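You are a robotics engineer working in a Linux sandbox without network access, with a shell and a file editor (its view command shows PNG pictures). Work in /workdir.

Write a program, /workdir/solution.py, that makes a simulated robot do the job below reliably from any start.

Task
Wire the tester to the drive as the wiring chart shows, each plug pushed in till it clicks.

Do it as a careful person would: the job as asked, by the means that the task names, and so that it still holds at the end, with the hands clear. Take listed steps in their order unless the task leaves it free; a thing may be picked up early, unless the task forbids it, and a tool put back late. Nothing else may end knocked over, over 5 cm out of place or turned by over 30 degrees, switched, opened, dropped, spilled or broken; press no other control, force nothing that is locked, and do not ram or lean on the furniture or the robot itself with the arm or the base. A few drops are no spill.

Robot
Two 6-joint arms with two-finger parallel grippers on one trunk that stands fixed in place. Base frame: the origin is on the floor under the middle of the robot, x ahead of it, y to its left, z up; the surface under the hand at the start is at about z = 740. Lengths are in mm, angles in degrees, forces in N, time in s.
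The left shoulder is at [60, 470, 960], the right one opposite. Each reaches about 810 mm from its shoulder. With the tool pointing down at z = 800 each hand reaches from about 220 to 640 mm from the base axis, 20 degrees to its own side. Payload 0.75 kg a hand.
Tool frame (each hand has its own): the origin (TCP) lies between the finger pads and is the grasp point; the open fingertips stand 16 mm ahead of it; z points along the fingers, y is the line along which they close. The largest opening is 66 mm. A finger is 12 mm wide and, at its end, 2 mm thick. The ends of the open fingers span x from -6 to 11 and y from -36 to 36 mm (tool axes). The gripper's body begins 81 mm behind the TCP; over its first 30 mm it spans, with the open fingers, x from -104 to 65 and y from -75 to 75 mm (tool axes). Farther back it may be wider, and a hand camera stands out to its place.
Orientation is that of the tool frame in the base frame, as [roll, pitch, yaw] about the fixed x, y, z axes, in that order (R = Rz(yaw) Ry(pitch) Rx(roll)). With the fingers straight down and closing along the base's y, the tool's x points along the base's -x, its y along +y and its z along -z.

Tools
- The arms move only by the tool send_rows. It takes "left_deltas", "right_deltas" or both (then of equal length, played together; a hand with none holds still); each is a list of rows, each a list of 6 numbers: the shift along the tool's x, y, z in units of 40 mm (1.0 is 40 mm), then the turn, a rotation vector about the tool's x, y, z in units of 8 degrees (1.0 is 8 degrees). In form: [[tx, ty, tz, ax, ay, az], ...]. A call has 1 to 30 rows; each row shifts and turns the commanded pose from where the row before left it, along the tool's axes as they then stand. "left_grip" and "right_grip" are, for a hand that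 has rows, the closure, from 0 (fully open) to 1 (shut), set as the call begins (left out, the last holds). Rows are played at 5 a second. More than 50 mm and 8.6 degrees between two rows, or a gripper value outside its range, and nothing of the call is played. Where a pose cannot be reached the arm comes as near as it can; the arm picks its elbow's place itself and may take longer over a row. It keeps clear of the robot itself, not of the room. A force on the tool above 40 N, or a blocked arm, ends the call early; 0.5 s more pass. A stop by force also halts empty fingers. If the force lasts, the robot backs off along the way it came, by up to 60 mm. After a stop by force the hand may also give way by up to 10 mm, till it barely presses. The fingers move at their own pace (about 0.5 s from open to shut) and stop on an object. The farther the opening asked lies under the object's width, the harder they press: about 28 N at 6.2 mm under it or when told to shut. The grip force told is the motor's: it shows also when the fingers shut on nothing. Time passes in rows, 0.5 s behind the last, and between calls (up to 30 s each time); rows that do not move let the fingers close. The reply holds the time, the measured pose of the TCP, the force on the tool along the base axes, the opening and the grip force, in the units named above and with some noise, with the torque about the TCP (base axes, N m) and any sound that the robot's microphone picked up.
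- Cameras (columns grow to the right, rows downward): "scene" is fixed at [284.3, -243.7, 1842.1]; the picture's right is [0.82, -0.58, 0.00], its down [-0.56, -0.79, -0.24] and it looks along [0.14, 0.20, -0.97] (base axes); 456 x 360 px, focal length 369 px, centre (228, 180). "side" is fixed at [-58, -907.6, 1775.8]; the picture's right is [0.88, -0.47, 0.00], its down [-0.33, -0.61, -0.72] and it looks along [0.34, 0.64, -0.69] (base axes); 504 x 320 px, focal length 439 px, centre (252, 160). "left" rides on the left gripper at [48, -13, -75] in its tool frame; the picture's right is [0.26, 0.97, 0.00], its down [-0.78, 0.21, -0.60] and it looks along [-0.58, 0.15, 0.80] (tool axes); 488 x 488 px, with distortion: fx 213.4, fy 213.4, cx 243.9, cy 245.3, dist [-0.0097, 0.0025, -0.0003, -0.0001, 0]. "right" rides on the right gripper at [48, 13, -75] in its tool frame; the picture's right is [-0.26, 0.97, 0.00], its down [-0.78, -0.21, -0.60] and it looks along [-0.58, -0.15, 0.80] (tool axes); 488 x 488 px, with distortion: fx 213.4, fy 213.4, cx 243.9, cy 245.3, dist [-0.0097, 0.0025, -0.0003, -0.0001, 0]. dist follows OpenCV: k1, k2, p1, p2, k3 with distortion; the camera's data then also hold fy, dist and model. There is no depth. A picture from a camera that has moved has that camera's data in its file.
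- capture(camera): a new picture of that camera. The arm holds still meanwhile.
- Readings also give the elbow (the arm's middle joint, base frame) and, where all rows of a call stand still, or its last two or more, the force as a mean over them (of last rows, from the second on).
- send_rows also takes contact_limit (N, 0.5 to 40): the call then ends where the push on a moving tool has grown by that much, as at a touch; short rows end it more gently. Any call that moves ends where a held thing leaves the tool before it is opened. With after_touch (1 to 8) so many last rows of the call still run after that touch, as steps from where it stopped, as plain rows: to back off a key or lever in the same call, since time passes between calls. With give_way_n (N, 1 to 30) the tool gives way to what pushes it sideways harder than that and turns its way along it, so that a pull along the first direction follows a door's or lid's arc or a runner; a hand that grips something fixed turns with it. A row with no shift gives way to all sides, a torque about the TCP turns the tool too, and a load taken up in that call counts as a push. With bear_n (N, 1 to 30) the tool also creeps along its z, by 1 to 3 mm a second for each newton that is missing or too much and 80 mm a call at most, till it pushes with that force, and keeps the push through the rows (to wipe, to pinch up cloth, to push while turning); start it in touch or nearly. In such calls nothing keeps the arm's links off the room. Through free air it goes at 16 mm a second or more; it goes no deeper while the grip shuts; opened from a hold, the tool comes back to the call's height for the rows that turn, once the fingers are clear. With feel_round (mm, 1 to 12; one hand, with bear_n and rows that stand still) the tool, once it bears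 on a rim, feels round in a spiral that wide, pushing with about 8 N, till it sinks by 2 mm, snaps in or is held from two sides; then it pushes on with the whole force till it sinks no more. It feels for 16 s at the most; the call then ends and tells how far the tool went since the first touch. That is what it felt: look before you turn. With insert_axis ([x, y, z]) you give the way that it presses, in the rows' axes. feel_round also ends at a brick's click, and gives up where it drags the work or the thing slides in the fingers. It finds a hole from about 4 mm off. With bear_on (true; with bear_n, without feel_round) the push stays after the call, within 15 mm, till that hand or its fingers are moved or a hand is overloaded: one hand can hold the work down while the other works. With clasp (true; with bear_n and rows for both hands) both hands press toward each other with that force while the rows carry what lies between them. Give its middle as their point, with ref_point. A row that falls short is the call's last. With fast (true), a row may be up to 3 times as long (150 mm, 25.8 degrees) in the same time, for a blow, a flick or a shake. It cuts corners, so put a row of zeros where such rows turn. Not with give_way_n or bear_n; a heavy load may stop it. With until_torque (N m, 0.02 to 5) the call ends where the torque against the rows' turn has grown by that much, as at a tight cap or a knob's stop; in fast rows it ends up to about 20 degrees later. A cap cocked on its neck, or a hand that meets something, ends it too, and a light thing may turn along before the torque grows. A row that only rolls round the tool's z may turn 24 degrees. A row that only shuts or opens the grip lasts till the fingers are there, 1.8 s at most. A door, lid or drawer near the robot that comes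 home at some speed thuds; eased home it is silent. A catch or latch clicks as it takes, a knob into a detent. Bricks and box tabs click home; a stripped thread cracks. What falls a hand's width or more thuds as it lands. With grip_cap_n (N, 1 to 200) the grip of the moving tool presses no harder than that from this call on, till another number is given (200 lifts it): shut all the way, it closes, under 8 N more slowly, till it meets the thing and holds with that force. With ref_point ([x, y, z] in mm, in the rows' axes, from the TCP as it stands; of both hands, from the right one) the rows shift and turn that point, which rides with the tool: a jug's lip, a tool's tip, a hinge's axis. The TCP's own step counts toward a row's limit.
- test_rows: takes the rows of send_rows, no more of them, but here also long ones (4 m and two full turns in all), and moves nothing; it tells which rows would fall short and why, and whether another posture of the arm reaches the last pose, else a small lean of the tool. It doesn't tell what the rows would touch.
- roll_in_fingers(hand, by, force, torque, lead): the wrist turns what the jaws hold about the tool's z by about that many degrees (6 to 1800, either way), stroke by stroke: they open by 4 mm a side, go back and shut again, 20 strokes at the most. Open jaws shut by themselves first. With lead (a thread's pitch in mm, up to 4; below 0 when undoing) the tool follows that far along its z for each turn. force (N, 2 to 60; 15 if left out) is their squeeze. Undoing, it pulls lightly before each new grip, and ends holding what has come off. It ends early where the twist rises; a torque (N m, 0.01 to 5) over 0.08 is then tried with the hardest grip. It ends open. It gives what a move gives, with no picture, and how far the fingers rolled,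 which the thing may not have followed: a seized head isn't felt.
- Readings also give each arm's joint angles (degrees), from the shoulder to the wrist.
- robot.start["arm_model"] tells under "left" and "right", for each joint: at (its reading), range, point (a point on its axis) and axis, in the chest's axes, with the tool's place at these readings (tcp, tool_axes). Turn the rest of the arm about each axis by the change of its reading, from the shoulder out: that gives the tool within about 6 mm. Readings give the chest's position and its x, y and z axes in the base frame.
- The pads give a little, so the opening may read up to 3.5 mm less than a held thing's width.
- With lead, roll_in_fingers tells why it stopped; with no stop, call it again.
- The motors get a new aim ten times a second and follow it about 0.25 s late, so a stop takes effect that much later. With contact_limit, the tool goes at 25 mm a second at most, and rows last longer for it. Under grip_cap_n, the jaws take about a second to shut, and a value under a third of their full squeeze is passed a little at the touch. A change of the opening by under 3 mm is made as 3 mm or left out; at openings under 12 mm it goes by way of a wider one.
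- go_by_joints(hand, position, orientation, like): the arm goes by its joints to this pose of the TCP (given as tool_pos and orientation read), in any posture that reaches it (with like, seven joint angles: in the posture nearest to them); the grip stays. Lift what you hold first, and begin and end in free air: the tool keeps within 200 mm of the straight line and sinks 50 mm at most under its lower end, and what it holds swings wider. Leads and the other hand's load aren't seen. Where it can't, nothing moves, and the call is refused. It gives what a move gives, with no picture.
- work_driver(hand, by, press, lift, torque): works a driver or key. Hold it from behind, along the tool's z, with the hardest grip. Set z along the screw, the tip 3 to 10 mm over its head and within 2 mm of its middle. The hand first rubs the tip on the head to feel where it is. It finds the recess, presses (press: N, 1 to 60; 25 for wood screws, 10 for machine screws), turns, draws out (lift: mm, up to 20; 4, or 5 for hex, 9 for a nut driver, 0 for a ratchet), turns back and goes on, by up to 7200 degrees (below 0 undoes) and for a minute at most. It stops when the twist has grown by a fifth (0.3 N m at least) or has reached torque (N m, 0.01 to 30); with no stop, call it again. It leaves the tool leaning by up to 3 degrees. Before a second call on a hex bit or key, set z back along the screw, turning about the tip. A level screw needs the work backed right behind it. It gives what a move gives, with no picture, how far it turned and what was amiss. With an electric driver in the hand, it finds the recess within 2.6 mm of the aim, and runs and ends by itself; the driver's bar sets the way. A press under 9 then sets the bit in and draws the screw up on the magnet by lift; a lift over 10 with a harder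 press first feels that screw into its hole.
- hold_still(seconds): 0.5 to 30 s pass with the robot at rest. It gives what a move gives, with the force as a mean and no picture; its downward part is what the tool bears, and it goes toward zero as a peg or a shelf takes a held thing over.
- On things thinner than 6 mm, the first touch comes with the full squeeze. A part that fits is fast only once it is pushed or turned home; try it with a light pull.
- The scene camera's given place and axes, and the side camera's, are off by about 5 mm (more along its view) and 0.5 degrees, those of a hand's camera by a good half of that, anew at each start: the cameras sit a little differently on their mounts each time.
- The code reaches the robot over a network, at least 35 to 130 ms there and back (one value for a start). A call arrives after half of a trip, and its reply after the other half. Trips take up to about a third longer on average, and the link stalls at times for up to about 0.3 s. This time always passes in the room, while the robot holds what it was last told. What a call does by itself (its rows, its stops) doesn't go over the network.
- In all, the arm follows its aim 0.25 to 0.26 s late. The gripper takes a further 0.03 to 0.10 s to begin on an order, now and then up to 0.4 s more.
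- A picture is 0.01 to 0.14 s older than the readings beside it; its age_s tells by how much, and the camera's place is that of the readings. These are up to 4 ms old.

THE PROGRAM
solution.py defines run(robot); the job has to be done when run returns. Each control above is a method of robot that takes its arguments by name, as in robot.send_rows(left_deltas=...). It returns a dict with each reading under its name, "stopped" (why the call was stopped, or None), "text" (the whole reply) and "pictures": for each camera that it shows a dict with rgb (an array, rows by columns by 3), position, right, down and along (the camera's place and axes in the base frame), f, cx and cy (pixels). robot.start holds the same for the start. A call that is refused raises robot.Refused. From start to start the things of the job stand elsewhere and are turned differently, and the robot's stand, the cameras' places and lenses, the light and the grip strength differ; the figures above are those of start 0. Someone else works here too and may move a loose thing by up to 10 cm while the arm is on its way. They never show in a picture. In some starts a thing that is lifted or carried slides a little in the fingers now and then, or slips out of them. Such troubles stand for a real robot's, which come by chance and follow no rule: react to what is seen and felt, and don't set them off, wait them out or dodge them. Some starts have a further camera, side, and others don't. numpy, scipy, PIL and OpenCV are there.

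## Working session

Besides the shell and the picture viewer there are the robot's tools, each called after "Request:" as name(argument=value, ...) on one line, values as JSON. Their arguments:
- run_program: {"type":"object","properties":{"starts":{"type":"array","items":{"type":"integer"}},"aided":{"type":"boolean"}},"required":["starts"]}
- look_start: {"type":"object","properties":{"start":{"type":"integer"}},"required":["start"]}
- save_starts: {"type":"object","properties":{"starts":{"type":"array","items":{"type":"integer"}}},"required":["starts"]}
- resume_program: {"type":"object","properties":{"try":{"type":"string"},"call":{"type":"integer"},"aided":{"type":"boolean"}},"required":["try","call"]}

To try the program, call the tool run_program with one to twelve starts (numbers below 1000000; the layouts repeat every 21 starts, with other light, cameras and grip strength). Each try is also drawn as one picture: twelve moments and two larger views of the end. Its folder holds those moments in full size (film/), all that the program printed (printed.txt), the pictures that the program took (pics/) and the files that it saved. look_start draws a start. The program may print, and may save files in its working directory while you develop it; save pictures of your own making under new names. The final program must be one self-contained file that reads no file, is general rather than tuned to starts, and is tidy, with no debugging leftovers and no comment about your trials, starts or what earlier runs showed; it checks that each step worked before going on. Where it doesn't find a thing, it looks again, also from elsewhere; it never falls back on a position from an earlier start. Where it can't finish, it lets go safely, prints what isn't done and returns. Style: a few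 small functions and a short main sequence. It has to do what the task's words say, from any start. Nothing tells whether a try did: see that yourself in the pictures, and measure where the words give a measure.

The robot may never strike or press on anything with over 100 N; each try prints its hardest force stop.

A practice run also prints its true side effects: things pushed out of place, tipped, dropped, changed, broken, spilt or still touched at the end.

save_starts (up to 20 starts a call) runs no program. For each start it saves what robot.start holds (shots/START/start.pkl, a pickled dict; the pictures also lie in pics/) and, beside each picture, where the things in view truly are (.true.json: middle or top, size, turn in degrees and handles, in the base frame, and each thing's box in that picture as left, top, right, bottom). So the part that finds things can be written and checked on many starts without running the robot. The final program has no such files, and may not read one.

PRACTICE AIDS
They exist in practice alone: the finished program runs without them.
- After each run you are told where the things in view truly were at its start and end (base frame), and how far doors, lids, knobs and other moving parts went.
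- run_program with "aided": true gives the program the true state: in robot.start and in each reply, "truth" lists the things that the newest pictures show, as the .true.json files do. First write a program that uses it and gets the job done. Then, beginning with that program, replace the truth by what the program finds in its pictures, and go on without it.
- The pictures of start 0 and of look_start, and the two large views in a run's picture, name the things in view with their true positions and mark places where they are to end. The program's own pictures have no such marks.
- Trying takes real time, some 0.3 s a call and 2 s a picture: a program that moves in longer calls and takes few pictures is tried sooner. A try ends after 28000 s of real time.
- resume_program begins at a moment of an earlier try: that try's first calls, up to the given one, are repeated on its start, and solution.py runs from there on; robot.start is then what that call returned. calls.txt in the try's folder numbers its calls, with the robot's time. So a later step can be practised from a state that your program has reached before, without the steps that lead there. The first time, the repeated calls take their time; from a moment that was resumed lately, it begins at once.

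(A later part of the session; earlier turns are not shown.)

View /workdir/runs/040_start226/film.png

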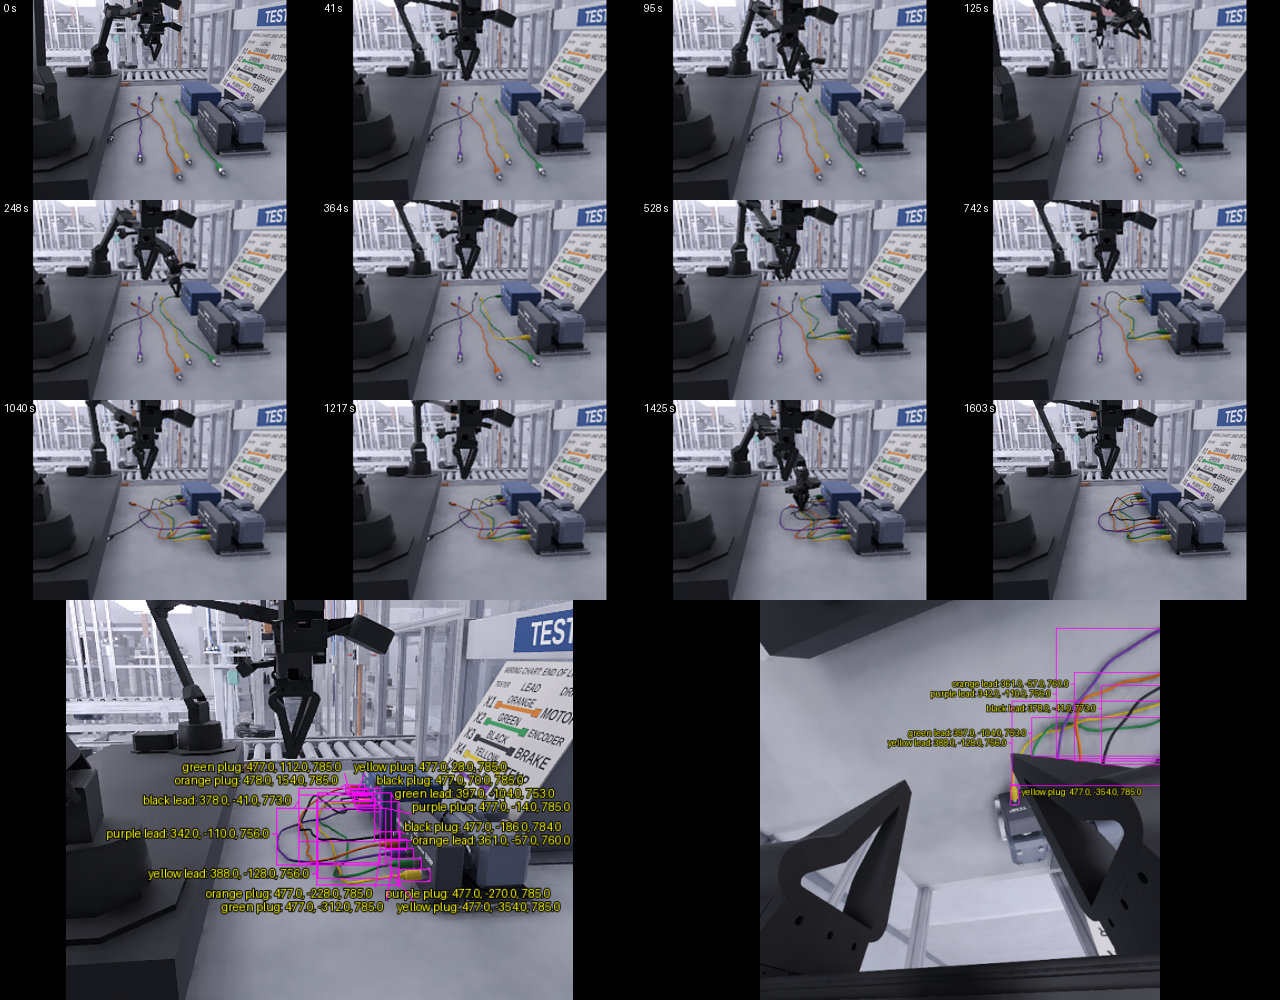

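Request:
run_program(starts=[236,237,238,239,240,241,242,243,244], aided=false)

```text
start 236: the program ran to its end; ended at 1135 s after 632 calls; force stops 0; side effects: none; picture: runs/041_start236/film.png
truly, at the start (base frame, mm): black lead middle [298.0, -12.0, 743.0]; black plug middle [281.0, 295.0, 747.0], turned -176.0 degrees; black plug middle [316.0, -319.0, 747.0], turned -176.0 degrees; purple lead middle [371.0, -59.0, 744.0]; purple plug middle [413.0, 238.0, 747.0], turned -168.0 degrees; purple plug middle [347.0, -362.0, 747.0], turned -1.0 degrees; orange lead middle [369.0, -187.0, 743.0]; orange plug middle [385.0, 113.0, 748.0], turned 171.0 degrees; orange plug middle [360.0, -491.0, 747.0], turned -3.0 degrees; yellow lead middle [396.0, -36.0, 744.0]; yellow plug middle [363.0, 267.0, 747.0], turned -176.0 degrees; yellow plug middle [423.0, -341.0, 747.0], turned 6.0 degrees; green lead middle [522.0, -114.0, 743.0]; green plug middle [533.0, 194.0, 747.0], turned 178.0 degrees; green plug middle [511.0, -421.0, 747.0], turned -3.0 degrees
truly, at the end (base frame, mm): black lead middle [384.0, -78.0, 758.0]; black plug middle [527.0, 20.0, 784.0], turned -87.0 degrees; black plug middle [527.0, -236.0, 785.0], turned -107.0 degrees; purple lead middle [414.0, -130.0, 760.0]; purple plug middle [527.0, -63.0, 785.0], turned -94.0 degrees; purple plug middle [527.0, -319.0, 785.0], turned 80.0 degrees; orange lead middle [409.0, -103.0, 757.0]; orange plug middle [527.0, 104.0, 785.0], turned 90.0 degrees; orange plug middle [527.0, -278.0, 784.0], turned 92.0 degrees; yellow lead middle [416.0, -194.0, 756.0]; yellow plug middle [527.0, -22.0, 785.0], turned -90.0 degrees; yellow plug middle [527.0, -404.0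, 784.0], turned 97.0 degrees; green lead middle [424.0, -152.0, 756.0]; green plug middle [527.0, 62.0, 785.0], turned 87.0 degrees; green plug middle [526.0, -361.0, 784.0], turned 91.0 degrees

start 237: the program ran to its end; ended at 1153 s after 641 calls; force stops 0; side effects: none; picture: runs/041_start237/film.png
truly, at the start (base frame, mm): black lead middle [205.0, -33.0, 743.0]; black plug middle [208.0, 274.0, 747.0], turned -180.0 degrees; black plug middle [202.0, -341.0, 747.0], turned -180.0 degrees; purple lead middle [358.0, -243.0, 743.0]; purple plug middle [364.0, 64.0, 747.0], turned -178.0 degrees; purple plug middle [353.0, -551.0, 747.0], turned -2.0 degrees; orange lead middle [311.0, -111.0, 743.0]; orange plug middle [283.0, 195.0, 747.0], turned -174.0 degrees; orange plug middle [297.0, -415.0, 747.0], turned -18.0 degrees; yellow lead middle [420.0, -55.0, 743.0]; yellow plug middle [383.0, 249.0, 747.0], turned -175.0 degrees; yellow plug middle [461.0, -359.0, 747.0], turned 7.0 degrees; green lead middle [422.0, -198.0, 744.0]; green plug middle [412.0, 109.0, 748.0], turned -96.0 degrees; green plug middle [440.0, -505.0, 747.0], turned 2.0 degrees
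truly, at the end (base frame, mm): black lead middle [328.0, -89.0, 760.0]; black plug middle [477.0, 20.0, 784.0], turned -86.0 degrees; black plug middle [477.0, -236.0, 786.0], turned -88.0 degrees; purple lead middle [378.0, -227.0, 760.0]; purple plug middle [477.0, -64.0, 785.0], turned 90.0 degrees; purple plug middle [477.0, -320.0, 785.0], turned 109.0 degrees; orange lead middle [350.0, -93.0, 758.0]; orange plug middle [477.0, 104.0, 785.0], turned 95.0 degrees; orange plug middle [477.0, -278.0, 785.0], turned 97.0 degrees; yellow lead middle [375.0, -186.0, 757.0]; yellow plug middle [477.0, -21.0, 785.0], turned -103.0 degrees; yellow plug middle [477.0, -404.0, 785.0], turned 91.0 degrees; green lead middle [365.0, -155.0, 757.0]; green plug middle [477.0, 62.0, 785.0], turned 84.0 degrees; green plug middle [477.0, -362.0, 784.0], turned 107.0 degrees

start 238: the program ran to its end; ended at 1263 s after 688 calls; force stops 1, the hardest at 40 N; side effects: none; picture: runs/041_start238/film.png
truly, at the start (base frame, mm): black lead middle [276.0, -70.0, 743.0]; black plug middle [268.0, 237.0, 747.0], turned -178.0 degrees; black plug middle [283.0, -377.0, 747.0], turned -178.0 degrees; purple lead middle [406.0, 22.0, 743.0]; purple plug middle [398.0, 329.0, 747.0], turned -178.0 degrees; purple plug middle [415.0, -285.0, 747.0], turned 1.0 degrees; orange lead middle [331.0, -54.0, 743.0]; orange plug middle [335.0, 253.0, 747.0], turned 180.0 degrees; orange plug middle [326.0, -362.0, 747.0], turned -1.0 degrees; yellow lead middle [474.0, -6.0, 744.0]; yellow plug middle [505.0, 296.0, 747.0], turned -178.0 degrees; yellow plug middle [460.0, -307.0, 747.0], turned -5.0 degrees; green lead middle [489.0, -120.0, 743.0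]; green plug middle [473.0, 185.0, 747.0], turned 179.0 degrees; green plug middle [507.0, -425.0, 747.0], turned 2.0 degrees
truly, at the end (base frame, mm): black lead middle [377.0, -48.0, 759.0]; black plug middle [527.0, 70.0, 785.0], turned 89.0 degrees; black plug middle [527.0, -186.0, 784.0], turned -98.0 degrees; purple lead middle [424.0, -81.0, 759.0]; purple plug middle [527.0, -14.0, 785.0], turned -88.0 degrees; purple plug middle [527.0, -270.0, 785.0], turned 11.0 degrees; orange lead middle [398.0, -41.0, 757.0]; orange plug middle [527.0, 154.0, 785.0], turned -86.0 degrees; orange plug middle [527.0, -228.0, 785.0], turned 82.0 degrees; yellow lead middle [437.0, -133.0, 757.0]; yellow plug middle [527.0, 28.0, 785.0], turned -91.0 degrees; yellow plug middle [527.0, -354.0, 786.0], turned -91.0 degrees; green lead middle [449.0, -123.0, 756.0]; green plug middle [527.0, 112.0, 784.0], turned 83.0 degrees; green plug middle [527.0, -312.0, 786.0], turned 86.0 degrees

start 239: the program ran to its end; ended at 1246 s after 653 calls; force stops 0; side effects: none; picture: runs/041_start239/film.png
truly, at the start (base frame, mm): black lead middle [216.0, -161.0, 743.0]; black plug middle [206.0, 146.0, 747.0], turned -177.0 degrees; black plug middle [226.0, -468.0, 747.0], turned -178.0 degrees; purple lead middle [335.0, -128.0, 745.0]; purple plug middle [319.0, 173.0, 747.0], turned -7.0 degrees; purple plug middle [318.0, -426.0, 747.0], turned 166.0 degrees; orange lead middle [319.0, -190.0, 743.0]; orange plug middle [358.0, 115.0, 747.0], turned 179.0 degrees; orange plug middle [274.0, -495.0, 747.0], turned -8.0 degrees; yellow lead middle [395.0, -100.0, 743.0]; yellow plug middle [400.0, 207.0, 747.0], turned 180.0 degrees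; yellow plug middle [391.0, -407.0, 748.0], turned -92.0 degrees; green lead middle [416.0, -223.0, 743.0]; green plug middle [464.0, 81.0, 747.0], turned 172.0 degrees; green plug middle [369.0, -527.0, 747.0], turned -10.0 degrees
truly, at the end (base frame, mm): black lead middle [325.0, -155.0, 760.0]; black plug middle [477.0, -30.0, 785.0], turned -89.0 degrees; black plug middle [477.0, -286.0, 785.0], turned -89.0 degrees; purple lead middle [358.0, -197.0, 761.0]; purple plug middle [477.0, -114.0, 785.0], turned -91.0 degrees; purple plug middle [477.0, -370.0, 784.0], turned -92.0 degrees; orange lead middle [367.0, -152.0, 757.0]; orange plug middle [477.0, 54.0, 785.0], turned -87.0 degrees; orange plug middle [477.0, -328.0, 784.0], turned -100.0 degrees; yellow lead middle [381.0, -234.0, 758.0]; yellow plug middle [477.0, -72.0, 786.0], turned 96.0 degrees; yellow plug middle [477.0, -454.0, 785.0], turned 91.0 degrees; green lead middle [383.0, -207.0, 755.0]; green plug middle [477.0, 12.0, 784.0], turned 70.0 degrees; green plug middle [477.0, -412.0, 785.0], turned 82.0 degrees

start 240: the program ran to its end; ended at 1167 s after 645 calls; force stops 0; side effects: none; picture: runs/041_start240/film.png
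truly, at the start (base frame, mm): black lead middle [233.0, 88.0, 743.0]; black plug middle [204.0, 394.0, 747.0], turned -174.0 degrees; black plug middle [262.0, -218.0, 747.0], turned -174.0 degrees; purple lead middle [411.0, -84.0, 744.0]; purple plug middle [418.0, 221.0, 748.0], turned -103.0 degrees; purple plug middle [393.0, -388.0, 747.0], turned -175.0 degrees; orange lead middle [333.0, 36.0, 743.0]; orange plug middle [314.0, 343.0, 747.0], turned -176.0 degrees; orange plug middle [351.0, -271.0, 747.0], turned 3.0 degrees; yellow lead middle [407.0, 90.0, 744.0]; yellow plug middle [387.0, 395.0, 747.0], turned -177.0 degrees; yellow plug middle [474.0, -204.0, 748.0], turned -65.0 degrees; green lead middle [445.0, 29.0, 743.0]; green plug middle [425.0, 336.0, 747.0], turned -176.0 degrees; green plug middle [466.0, -278.0, 747.0], turned 0.0 degrees
truly, at the end (base frame, mm): black lead middle [329.0, 60.0, 757.0]; black plug middle [477.0, 170.0, 785.0], turned -91.0 degrees; black plug middle [477.0, -86.0, 785.0], turned -95.0 degrees; purple lead middle [377.0, -75.0, 757.0]; purple plug middle [477.0, 86.0, 785.0], turned 88.0 degrees; purple plug middle [477.0, -170.0, 785.0], turned -111.0 degrees; orange lead middle [349.0, 58.0, 758.0]; orange plug middle [477.0, 254.0, 785.0], turned -97.0 degrees; orange plug middle [477.0, -128.0, 785.0], turned -160.0 degrees; yellow lead middle [368.0, -31.0, 756.0]; yellow plug middle [477.0, 128.0, 785.0], turned -83.0 degrees; yellow plug middle [477.0, -254.0, 785.0], turned -91.0 degrees; green lead middle [363.0, -2.0, 758.0]; green plug middle [477.0, 212.0, 785.0], turned 83.0 degrees; green plug middle [477.0, -212.0, 785.0], turned 92.0 degrees

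start 241: the program ran to its end; ended at 1101 s after 604 calls; force stops 0; side effects: none; picture: runs/041_start241/film.png
truly, at the start (base frame, mm): black lead middle [251.0, 24.0, 743.0]; black plug middle [255.0, 331.0, 747.0], turned -3.0 degrees; black plug middle [245.0, -283.0, 747.0], turned 179.0 degrees; purple lead middle [245.0, 26.0, 744.0]; purple plug middle [196.0, 324.0, 747.0], turned 5.0 degrees; purple plug middle [295.0, -274.0, 747.0], turned -173.0 degrees; orange lead middle [325.0, -52.0, 743.0]; orange plug middle [332.0, 255.0, 747.0], turned 179.0 degrees; orange plug middle [318.0, -360.0, 747.0], turned -2.0 degrees; yellow lead middle [379.0, -126.0, 743.0]; yellow plug middle [379.0, 181.0, 747.0], turned -171.0 degrees; yellow plug middle [355.0, -432.0, 747.0], turned -5.0 degrees; green lead middle [434.0, 6.0, 743.0]; green plug middle [407.0, 313.0, 747.0], turned -176.0 degrees; green plug middle [462.0, -300.0, 747.0], turned 4.0 degrees
truly, at the end (base frame, mm): black lead middle [332.0, -35.0, 759.0]; black plug middle [477.0, 70.0, 785.0], turned -86.0 degrees; black plug middle [477.0, -186.0, 784.0], turned -97.0 degrees; purple lead middle [336.0, -140.0, 759.0]; purple plug middle [477.0, -14.0, 784.0], turned -87.0 degrees; purple plug middle [477.0, -270.0, 785.0], turned 88.0 degrees; orange lead middle [352.0, -35.0, 757.0]; orange plug middle [478.0, 154.0, 785.0], turned 74.0 degrees; orange plug middle [477.0, -228.0, 785.0], turned -87.0 degrees; yellow lead middle [385.0, -138.0, 757.0]; yellow plug middle [477.0, 28.0, 784.0], turned 78.0 degrees; yellow plug middle [477.0, -354.0, 786.0], turned -88.0 degrees; green lead middle [371.0, -112.0, 756.0]; green plug middle [477.0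, 112.0, 785.0], turned 83.0 degrees; green plug middle [477.0, -312.0, 785.0], turned 90.0 degrees

start 242: the program ran to its end; ended at 1306 s after 700 calls; force stops 0; side effects: none; picture: runs/041_start242/film.png
truly, at the start (base frame, mm): black lead middle [241.0, -93.0, 744.0]; black plug middle [207.0, 212.0, 747.0], turned -173.0 degrees; black plug middle [281.0, -399.0, 748.0], turned -86.0 degrees; purple lead middle [404.0, -320.0, 743.0]; purple plug middle [365.0, -15.0, 747.0], turned -172.0 degrees; purple plug middle [444.0, -625.0, 747.0], turned 7.0 degrees; orange lead middle [291.0, -171.0, 743.0]; orange plug middle [343.0, 130.0, 747.0], turned 170.0 degrees; orange plug middle [232.0, -467.0, 747.0], turned 179.0 degrees; yellow lead middle [469.0, -89.0, 743.0]; yellow plug middle [465.0, 218.0, 747.0], turned -179.0 degrees; yellow plug middle [467.0, -397.0, 747.0], turned -2.0 degrees; green lead middle [455.0, -230.0, 743.0]; green plug middle [453.0, 78.0, 747.0], turned -179.0 degrees; green plug middle [458.0, -538.0, 747.0], turned 0.0 degrees
truly, at the end (base frame, mm): black lead middle [327.0, -143.0, 759.0]; black plug middle [477.0, -30.0, 786.0], turned -92.0 degrees; black plug middle [477.0, -286.0, 785.0], turned -113.0 degrees; purple lead middle [391.0, -292.0, 760.0]; purple plug middle [477.0, -114.0, 785.0], turned -35.0 degrees; purple plug middle [477.0, -370.0, 785.0], turned -105.0 degrees; orange lead middle [351.0, -141.0, 758.0]; orange plug middle [477.0, 54.0, 785.0], turned -84.0 degrees; orange plug middle [477.0, -328.0, 785.0], turned -87.0 degrees; yellow lead middle [358.0, -262.0, 758.0]; yellow plug middle [477.0, -72.0, 785.0], turned 86.0 degrees; yellow plug middle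 [477.0, -454.0, 785.0], turned 88.0 degrees; green lead middle [392.0, -222.0, 757.0]; green plug middle [477.0, 12.0, 785.0], turned -91.0 degrees; green plug middle [477.0, -413.0, 785.0], turned 93.0 degrees

start 243: the program ran to its end; ended at 1129 s after 622 calls; force stops 0; side effects: none; picture: runs/041_start243/film.png
truly, at the start (base frame, mm): black lead middle [305.0, -177.0, 743.0]; black plug middle [282.0, 123.0, 747.0], turned -12.0 degrees; black plug middle [329.0, -482.0, 747.0], turned -174.0 degrees; purple lead middle [300.0, 16.0, 744.0]; purple plug middle [338.0, 320.0, 747.0], turned 172.0 degrees; purple plug middle [253.0, -286.0, 747.0], turned -6.0 degrees; orange lead middle [475.0, -214.0, 743.0]; orange plug middle [509.0, 92.0, 747.0], turned 174.0 degrees; orange plug middle [441.0, -519.0, 747.0], turned -6.0 degrees; yellow lead middle [454.0, -102.0, 743.0]; yellow plug middle [449.0, 206.0, 747.0], turned -178.0 degrees; yellow plug middle [460.0, -409.0, 748.0], turned -93.0 degrees; green lead middle [399.0, 10.0, 743.0]; green plug middle [425.0, 317.0, 747.0], turned 176.0 degrees; green plug middle [373.0, -296.0, 747.0], turned -5.0 degrees
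truly, at the end (base frame, mm): black lead middle [392.0, -83.0, 758.0]; black plug middle [527.0, 70.0, 785.0], turned 90.0 degrees; black plug middle [527.0, -186.0, 784.0], turned 98.0 degrees; purple lead middle [388.0, -102.0, 761.0]; purple plug middle [527.0, -14.0, 786.0], turned -110.0 degrees; purple plug middle [527.0, -270.0, 785.0], turned -90.0 degrees; orange lead middle [413.0, -58.0, 756.0]; orange plug middle [528.0, 154.0, 785.0], turned 89.0 degrees; orange plug middle [527.0, -228.0, 785.0], turned -85.0 degrees; yellow lead middle [410.0, -150.0, 757.0]; yellow plug middle [527.0, 28.0, 785.0], turned -92.0 degrees; yellow plug middle [527.0, -354.0, 785.0], turned 91.0 degrees; green lead middle [411.0, -97.0, 758.0]; green plug middle [527.0, 112.0, 785.0], turned -97.0 degrees; green plug middle [527.0, -312.0, 785.0], turned 101.0 degrees

start 244: the program ran to its end; ended at 1181 s after 668 calls; force stops 0; side effects: none; picture: runs/041_start244/film.png
truly, at the start (base frame, mm): black lead middle [223.0, -153.0, 743.0]; black plug middle [231.0, 155.0, 747.0], turned 180.0 degrees; black plug middle [215.0, -460.0, 747.0], turned 179.0 degrees; purple lead middle [353.0, -217.0, 743.0]; purple plug middle [296.0, 85.0, 747.0], turned -163.0 degrees; purple plug middle [404.0, -521.0, 747.0], turned 10.0 degrees; orange lead middle [303.0, -43.0, 743.0]; orange plug middle [273.0, 263.0, 747.0], turned -174.0 degrees; orange plug middle [333.0, -350.0, 747.0], turned 5.0 degrees; yellow lead middle [376.0, -38.0, 744.0]; yellow plug middle [419.0, 263.0, 747.0], turned 176.0 degrees; yellow plug middle [246.0, -304.0, 747.0], turned -49.0 degrees; green lead middle [460.0, -116.0, 743.0]; green plug middle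 [497.0, 188.0, 747.0], turned 166.0 degrees; green plug middle [426.0, -421.0, 747.0], turned -8.0 degrees
truly, at the end (base frame, mm): black lead middle [325.0, -98.0, 760.0]; black plug middle [477.0, 20.0, 785.0], turned -88.0 degrees; black plug middle [477.0, -236.0, 785.0], turned -90.0 degrees; purple lead middle [369.0, -211.0, 757.0]; purple plug middle [477.0, -64.0, 785.0], turned 93.0 degrees; purple plug middle [477.0, -320.0, 786.0], turned -82.0 degrees; orange lead middle [351.0, -76.0, 758.0]; orange plug middle [477.0, 104.0, 785.0], turned -80.0 degrees; orange plug middle [477.0, -278.0, 785.0], turned -77.0 degrees; yellow lead middle [361.0, -185.0, 763.0]; yellow plug middle [477.0, -22.0, 785.0], turned -91.0 degrees; yellow plug middle [477.0, -404.0, 785.0], turned -91.0 degrees; green lead middle [368.0, -155.0, 757.0]; green plug middle [477.0, 62.0, 785.0], turned 90.0 degrees; green plug middle [477.0, -362.0, 785.0], turned 91.0 degrees
```

```bash
cd /workdir && for d in runs/041_*; do echo -n "$(wc -c < $d/printed.txt) "; done; echo; ls runs/041_start238 | head; head -5 runs/041_start238/calls.txt | cut -c1-220; echo ...; grep -n -i 'stop\|force' runs/041_start238/calls.txt | cut -c1-260 | head; echo; cat runs/04[01]_*/calls.txt | sed 's/[-0-9.]\+//g' | cut -c1-120 | sort | uniq -c | sort -rn | head -20
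```

```text
0 0 0 0 0 0 0 0 0 
calls.txt
film
film.png
pics
printed.txt
solution.py
1 3.0 s send_rows
2 5.8 s send_rows
3 7.8 s send_rows
4 7.8 s capture
5 10.2 s send_rows
...

  10200   s send_rows
   3857   s capture
```

View /workdir/runs/041_start238/film.png

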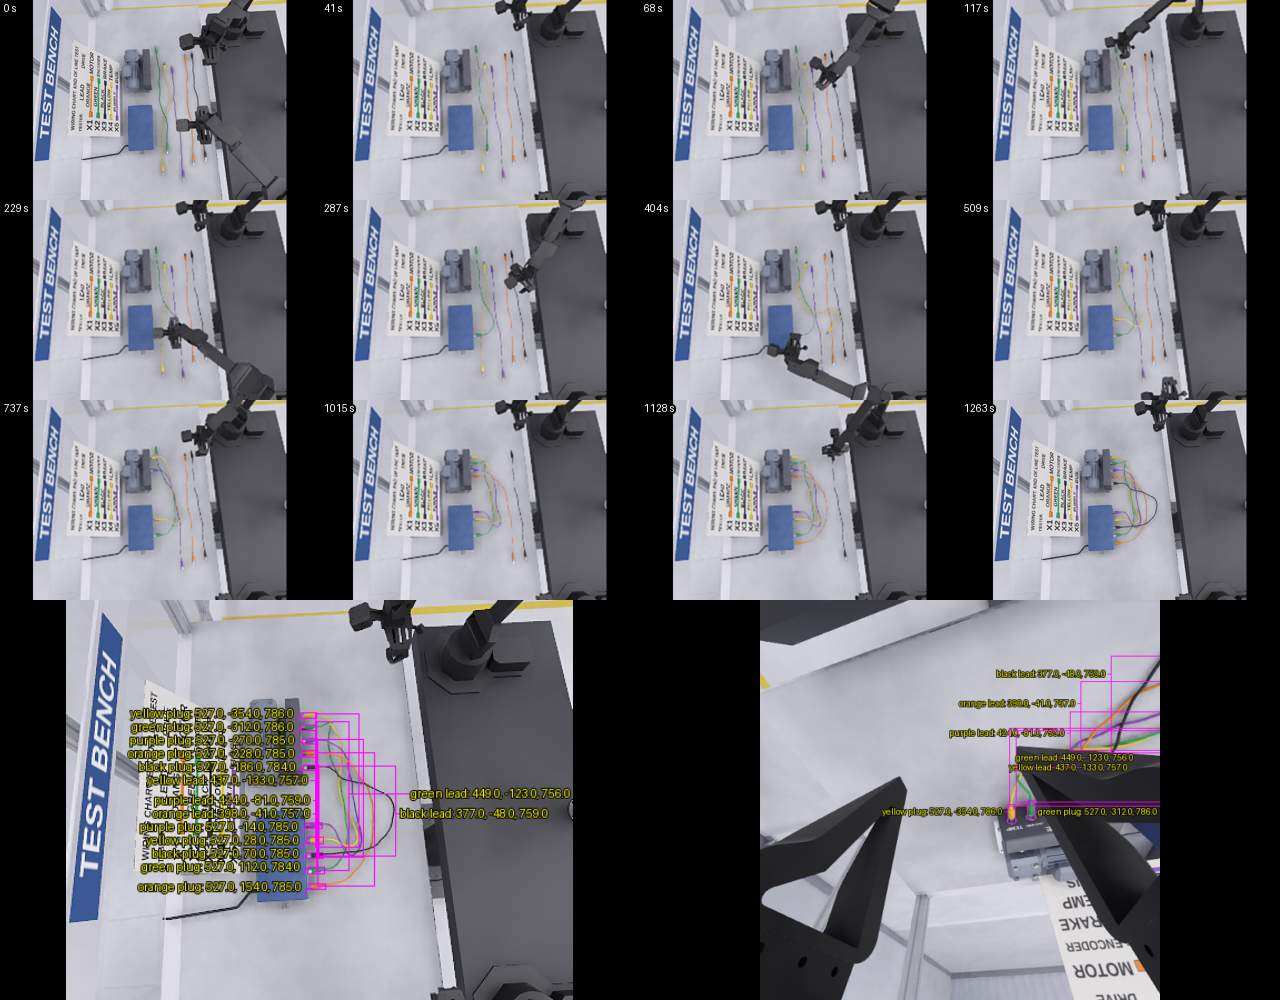

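```bash
cd /workdir && cmp solution.py runs/041_start238/solution.py && cmp solution.py runs/040_start224/solution.py && echo "solution.py is the tested file"; grep -n 'open(\|np.load\|pickle\|imwrite' solution.py
```

```text
solution.py is the tested file
```

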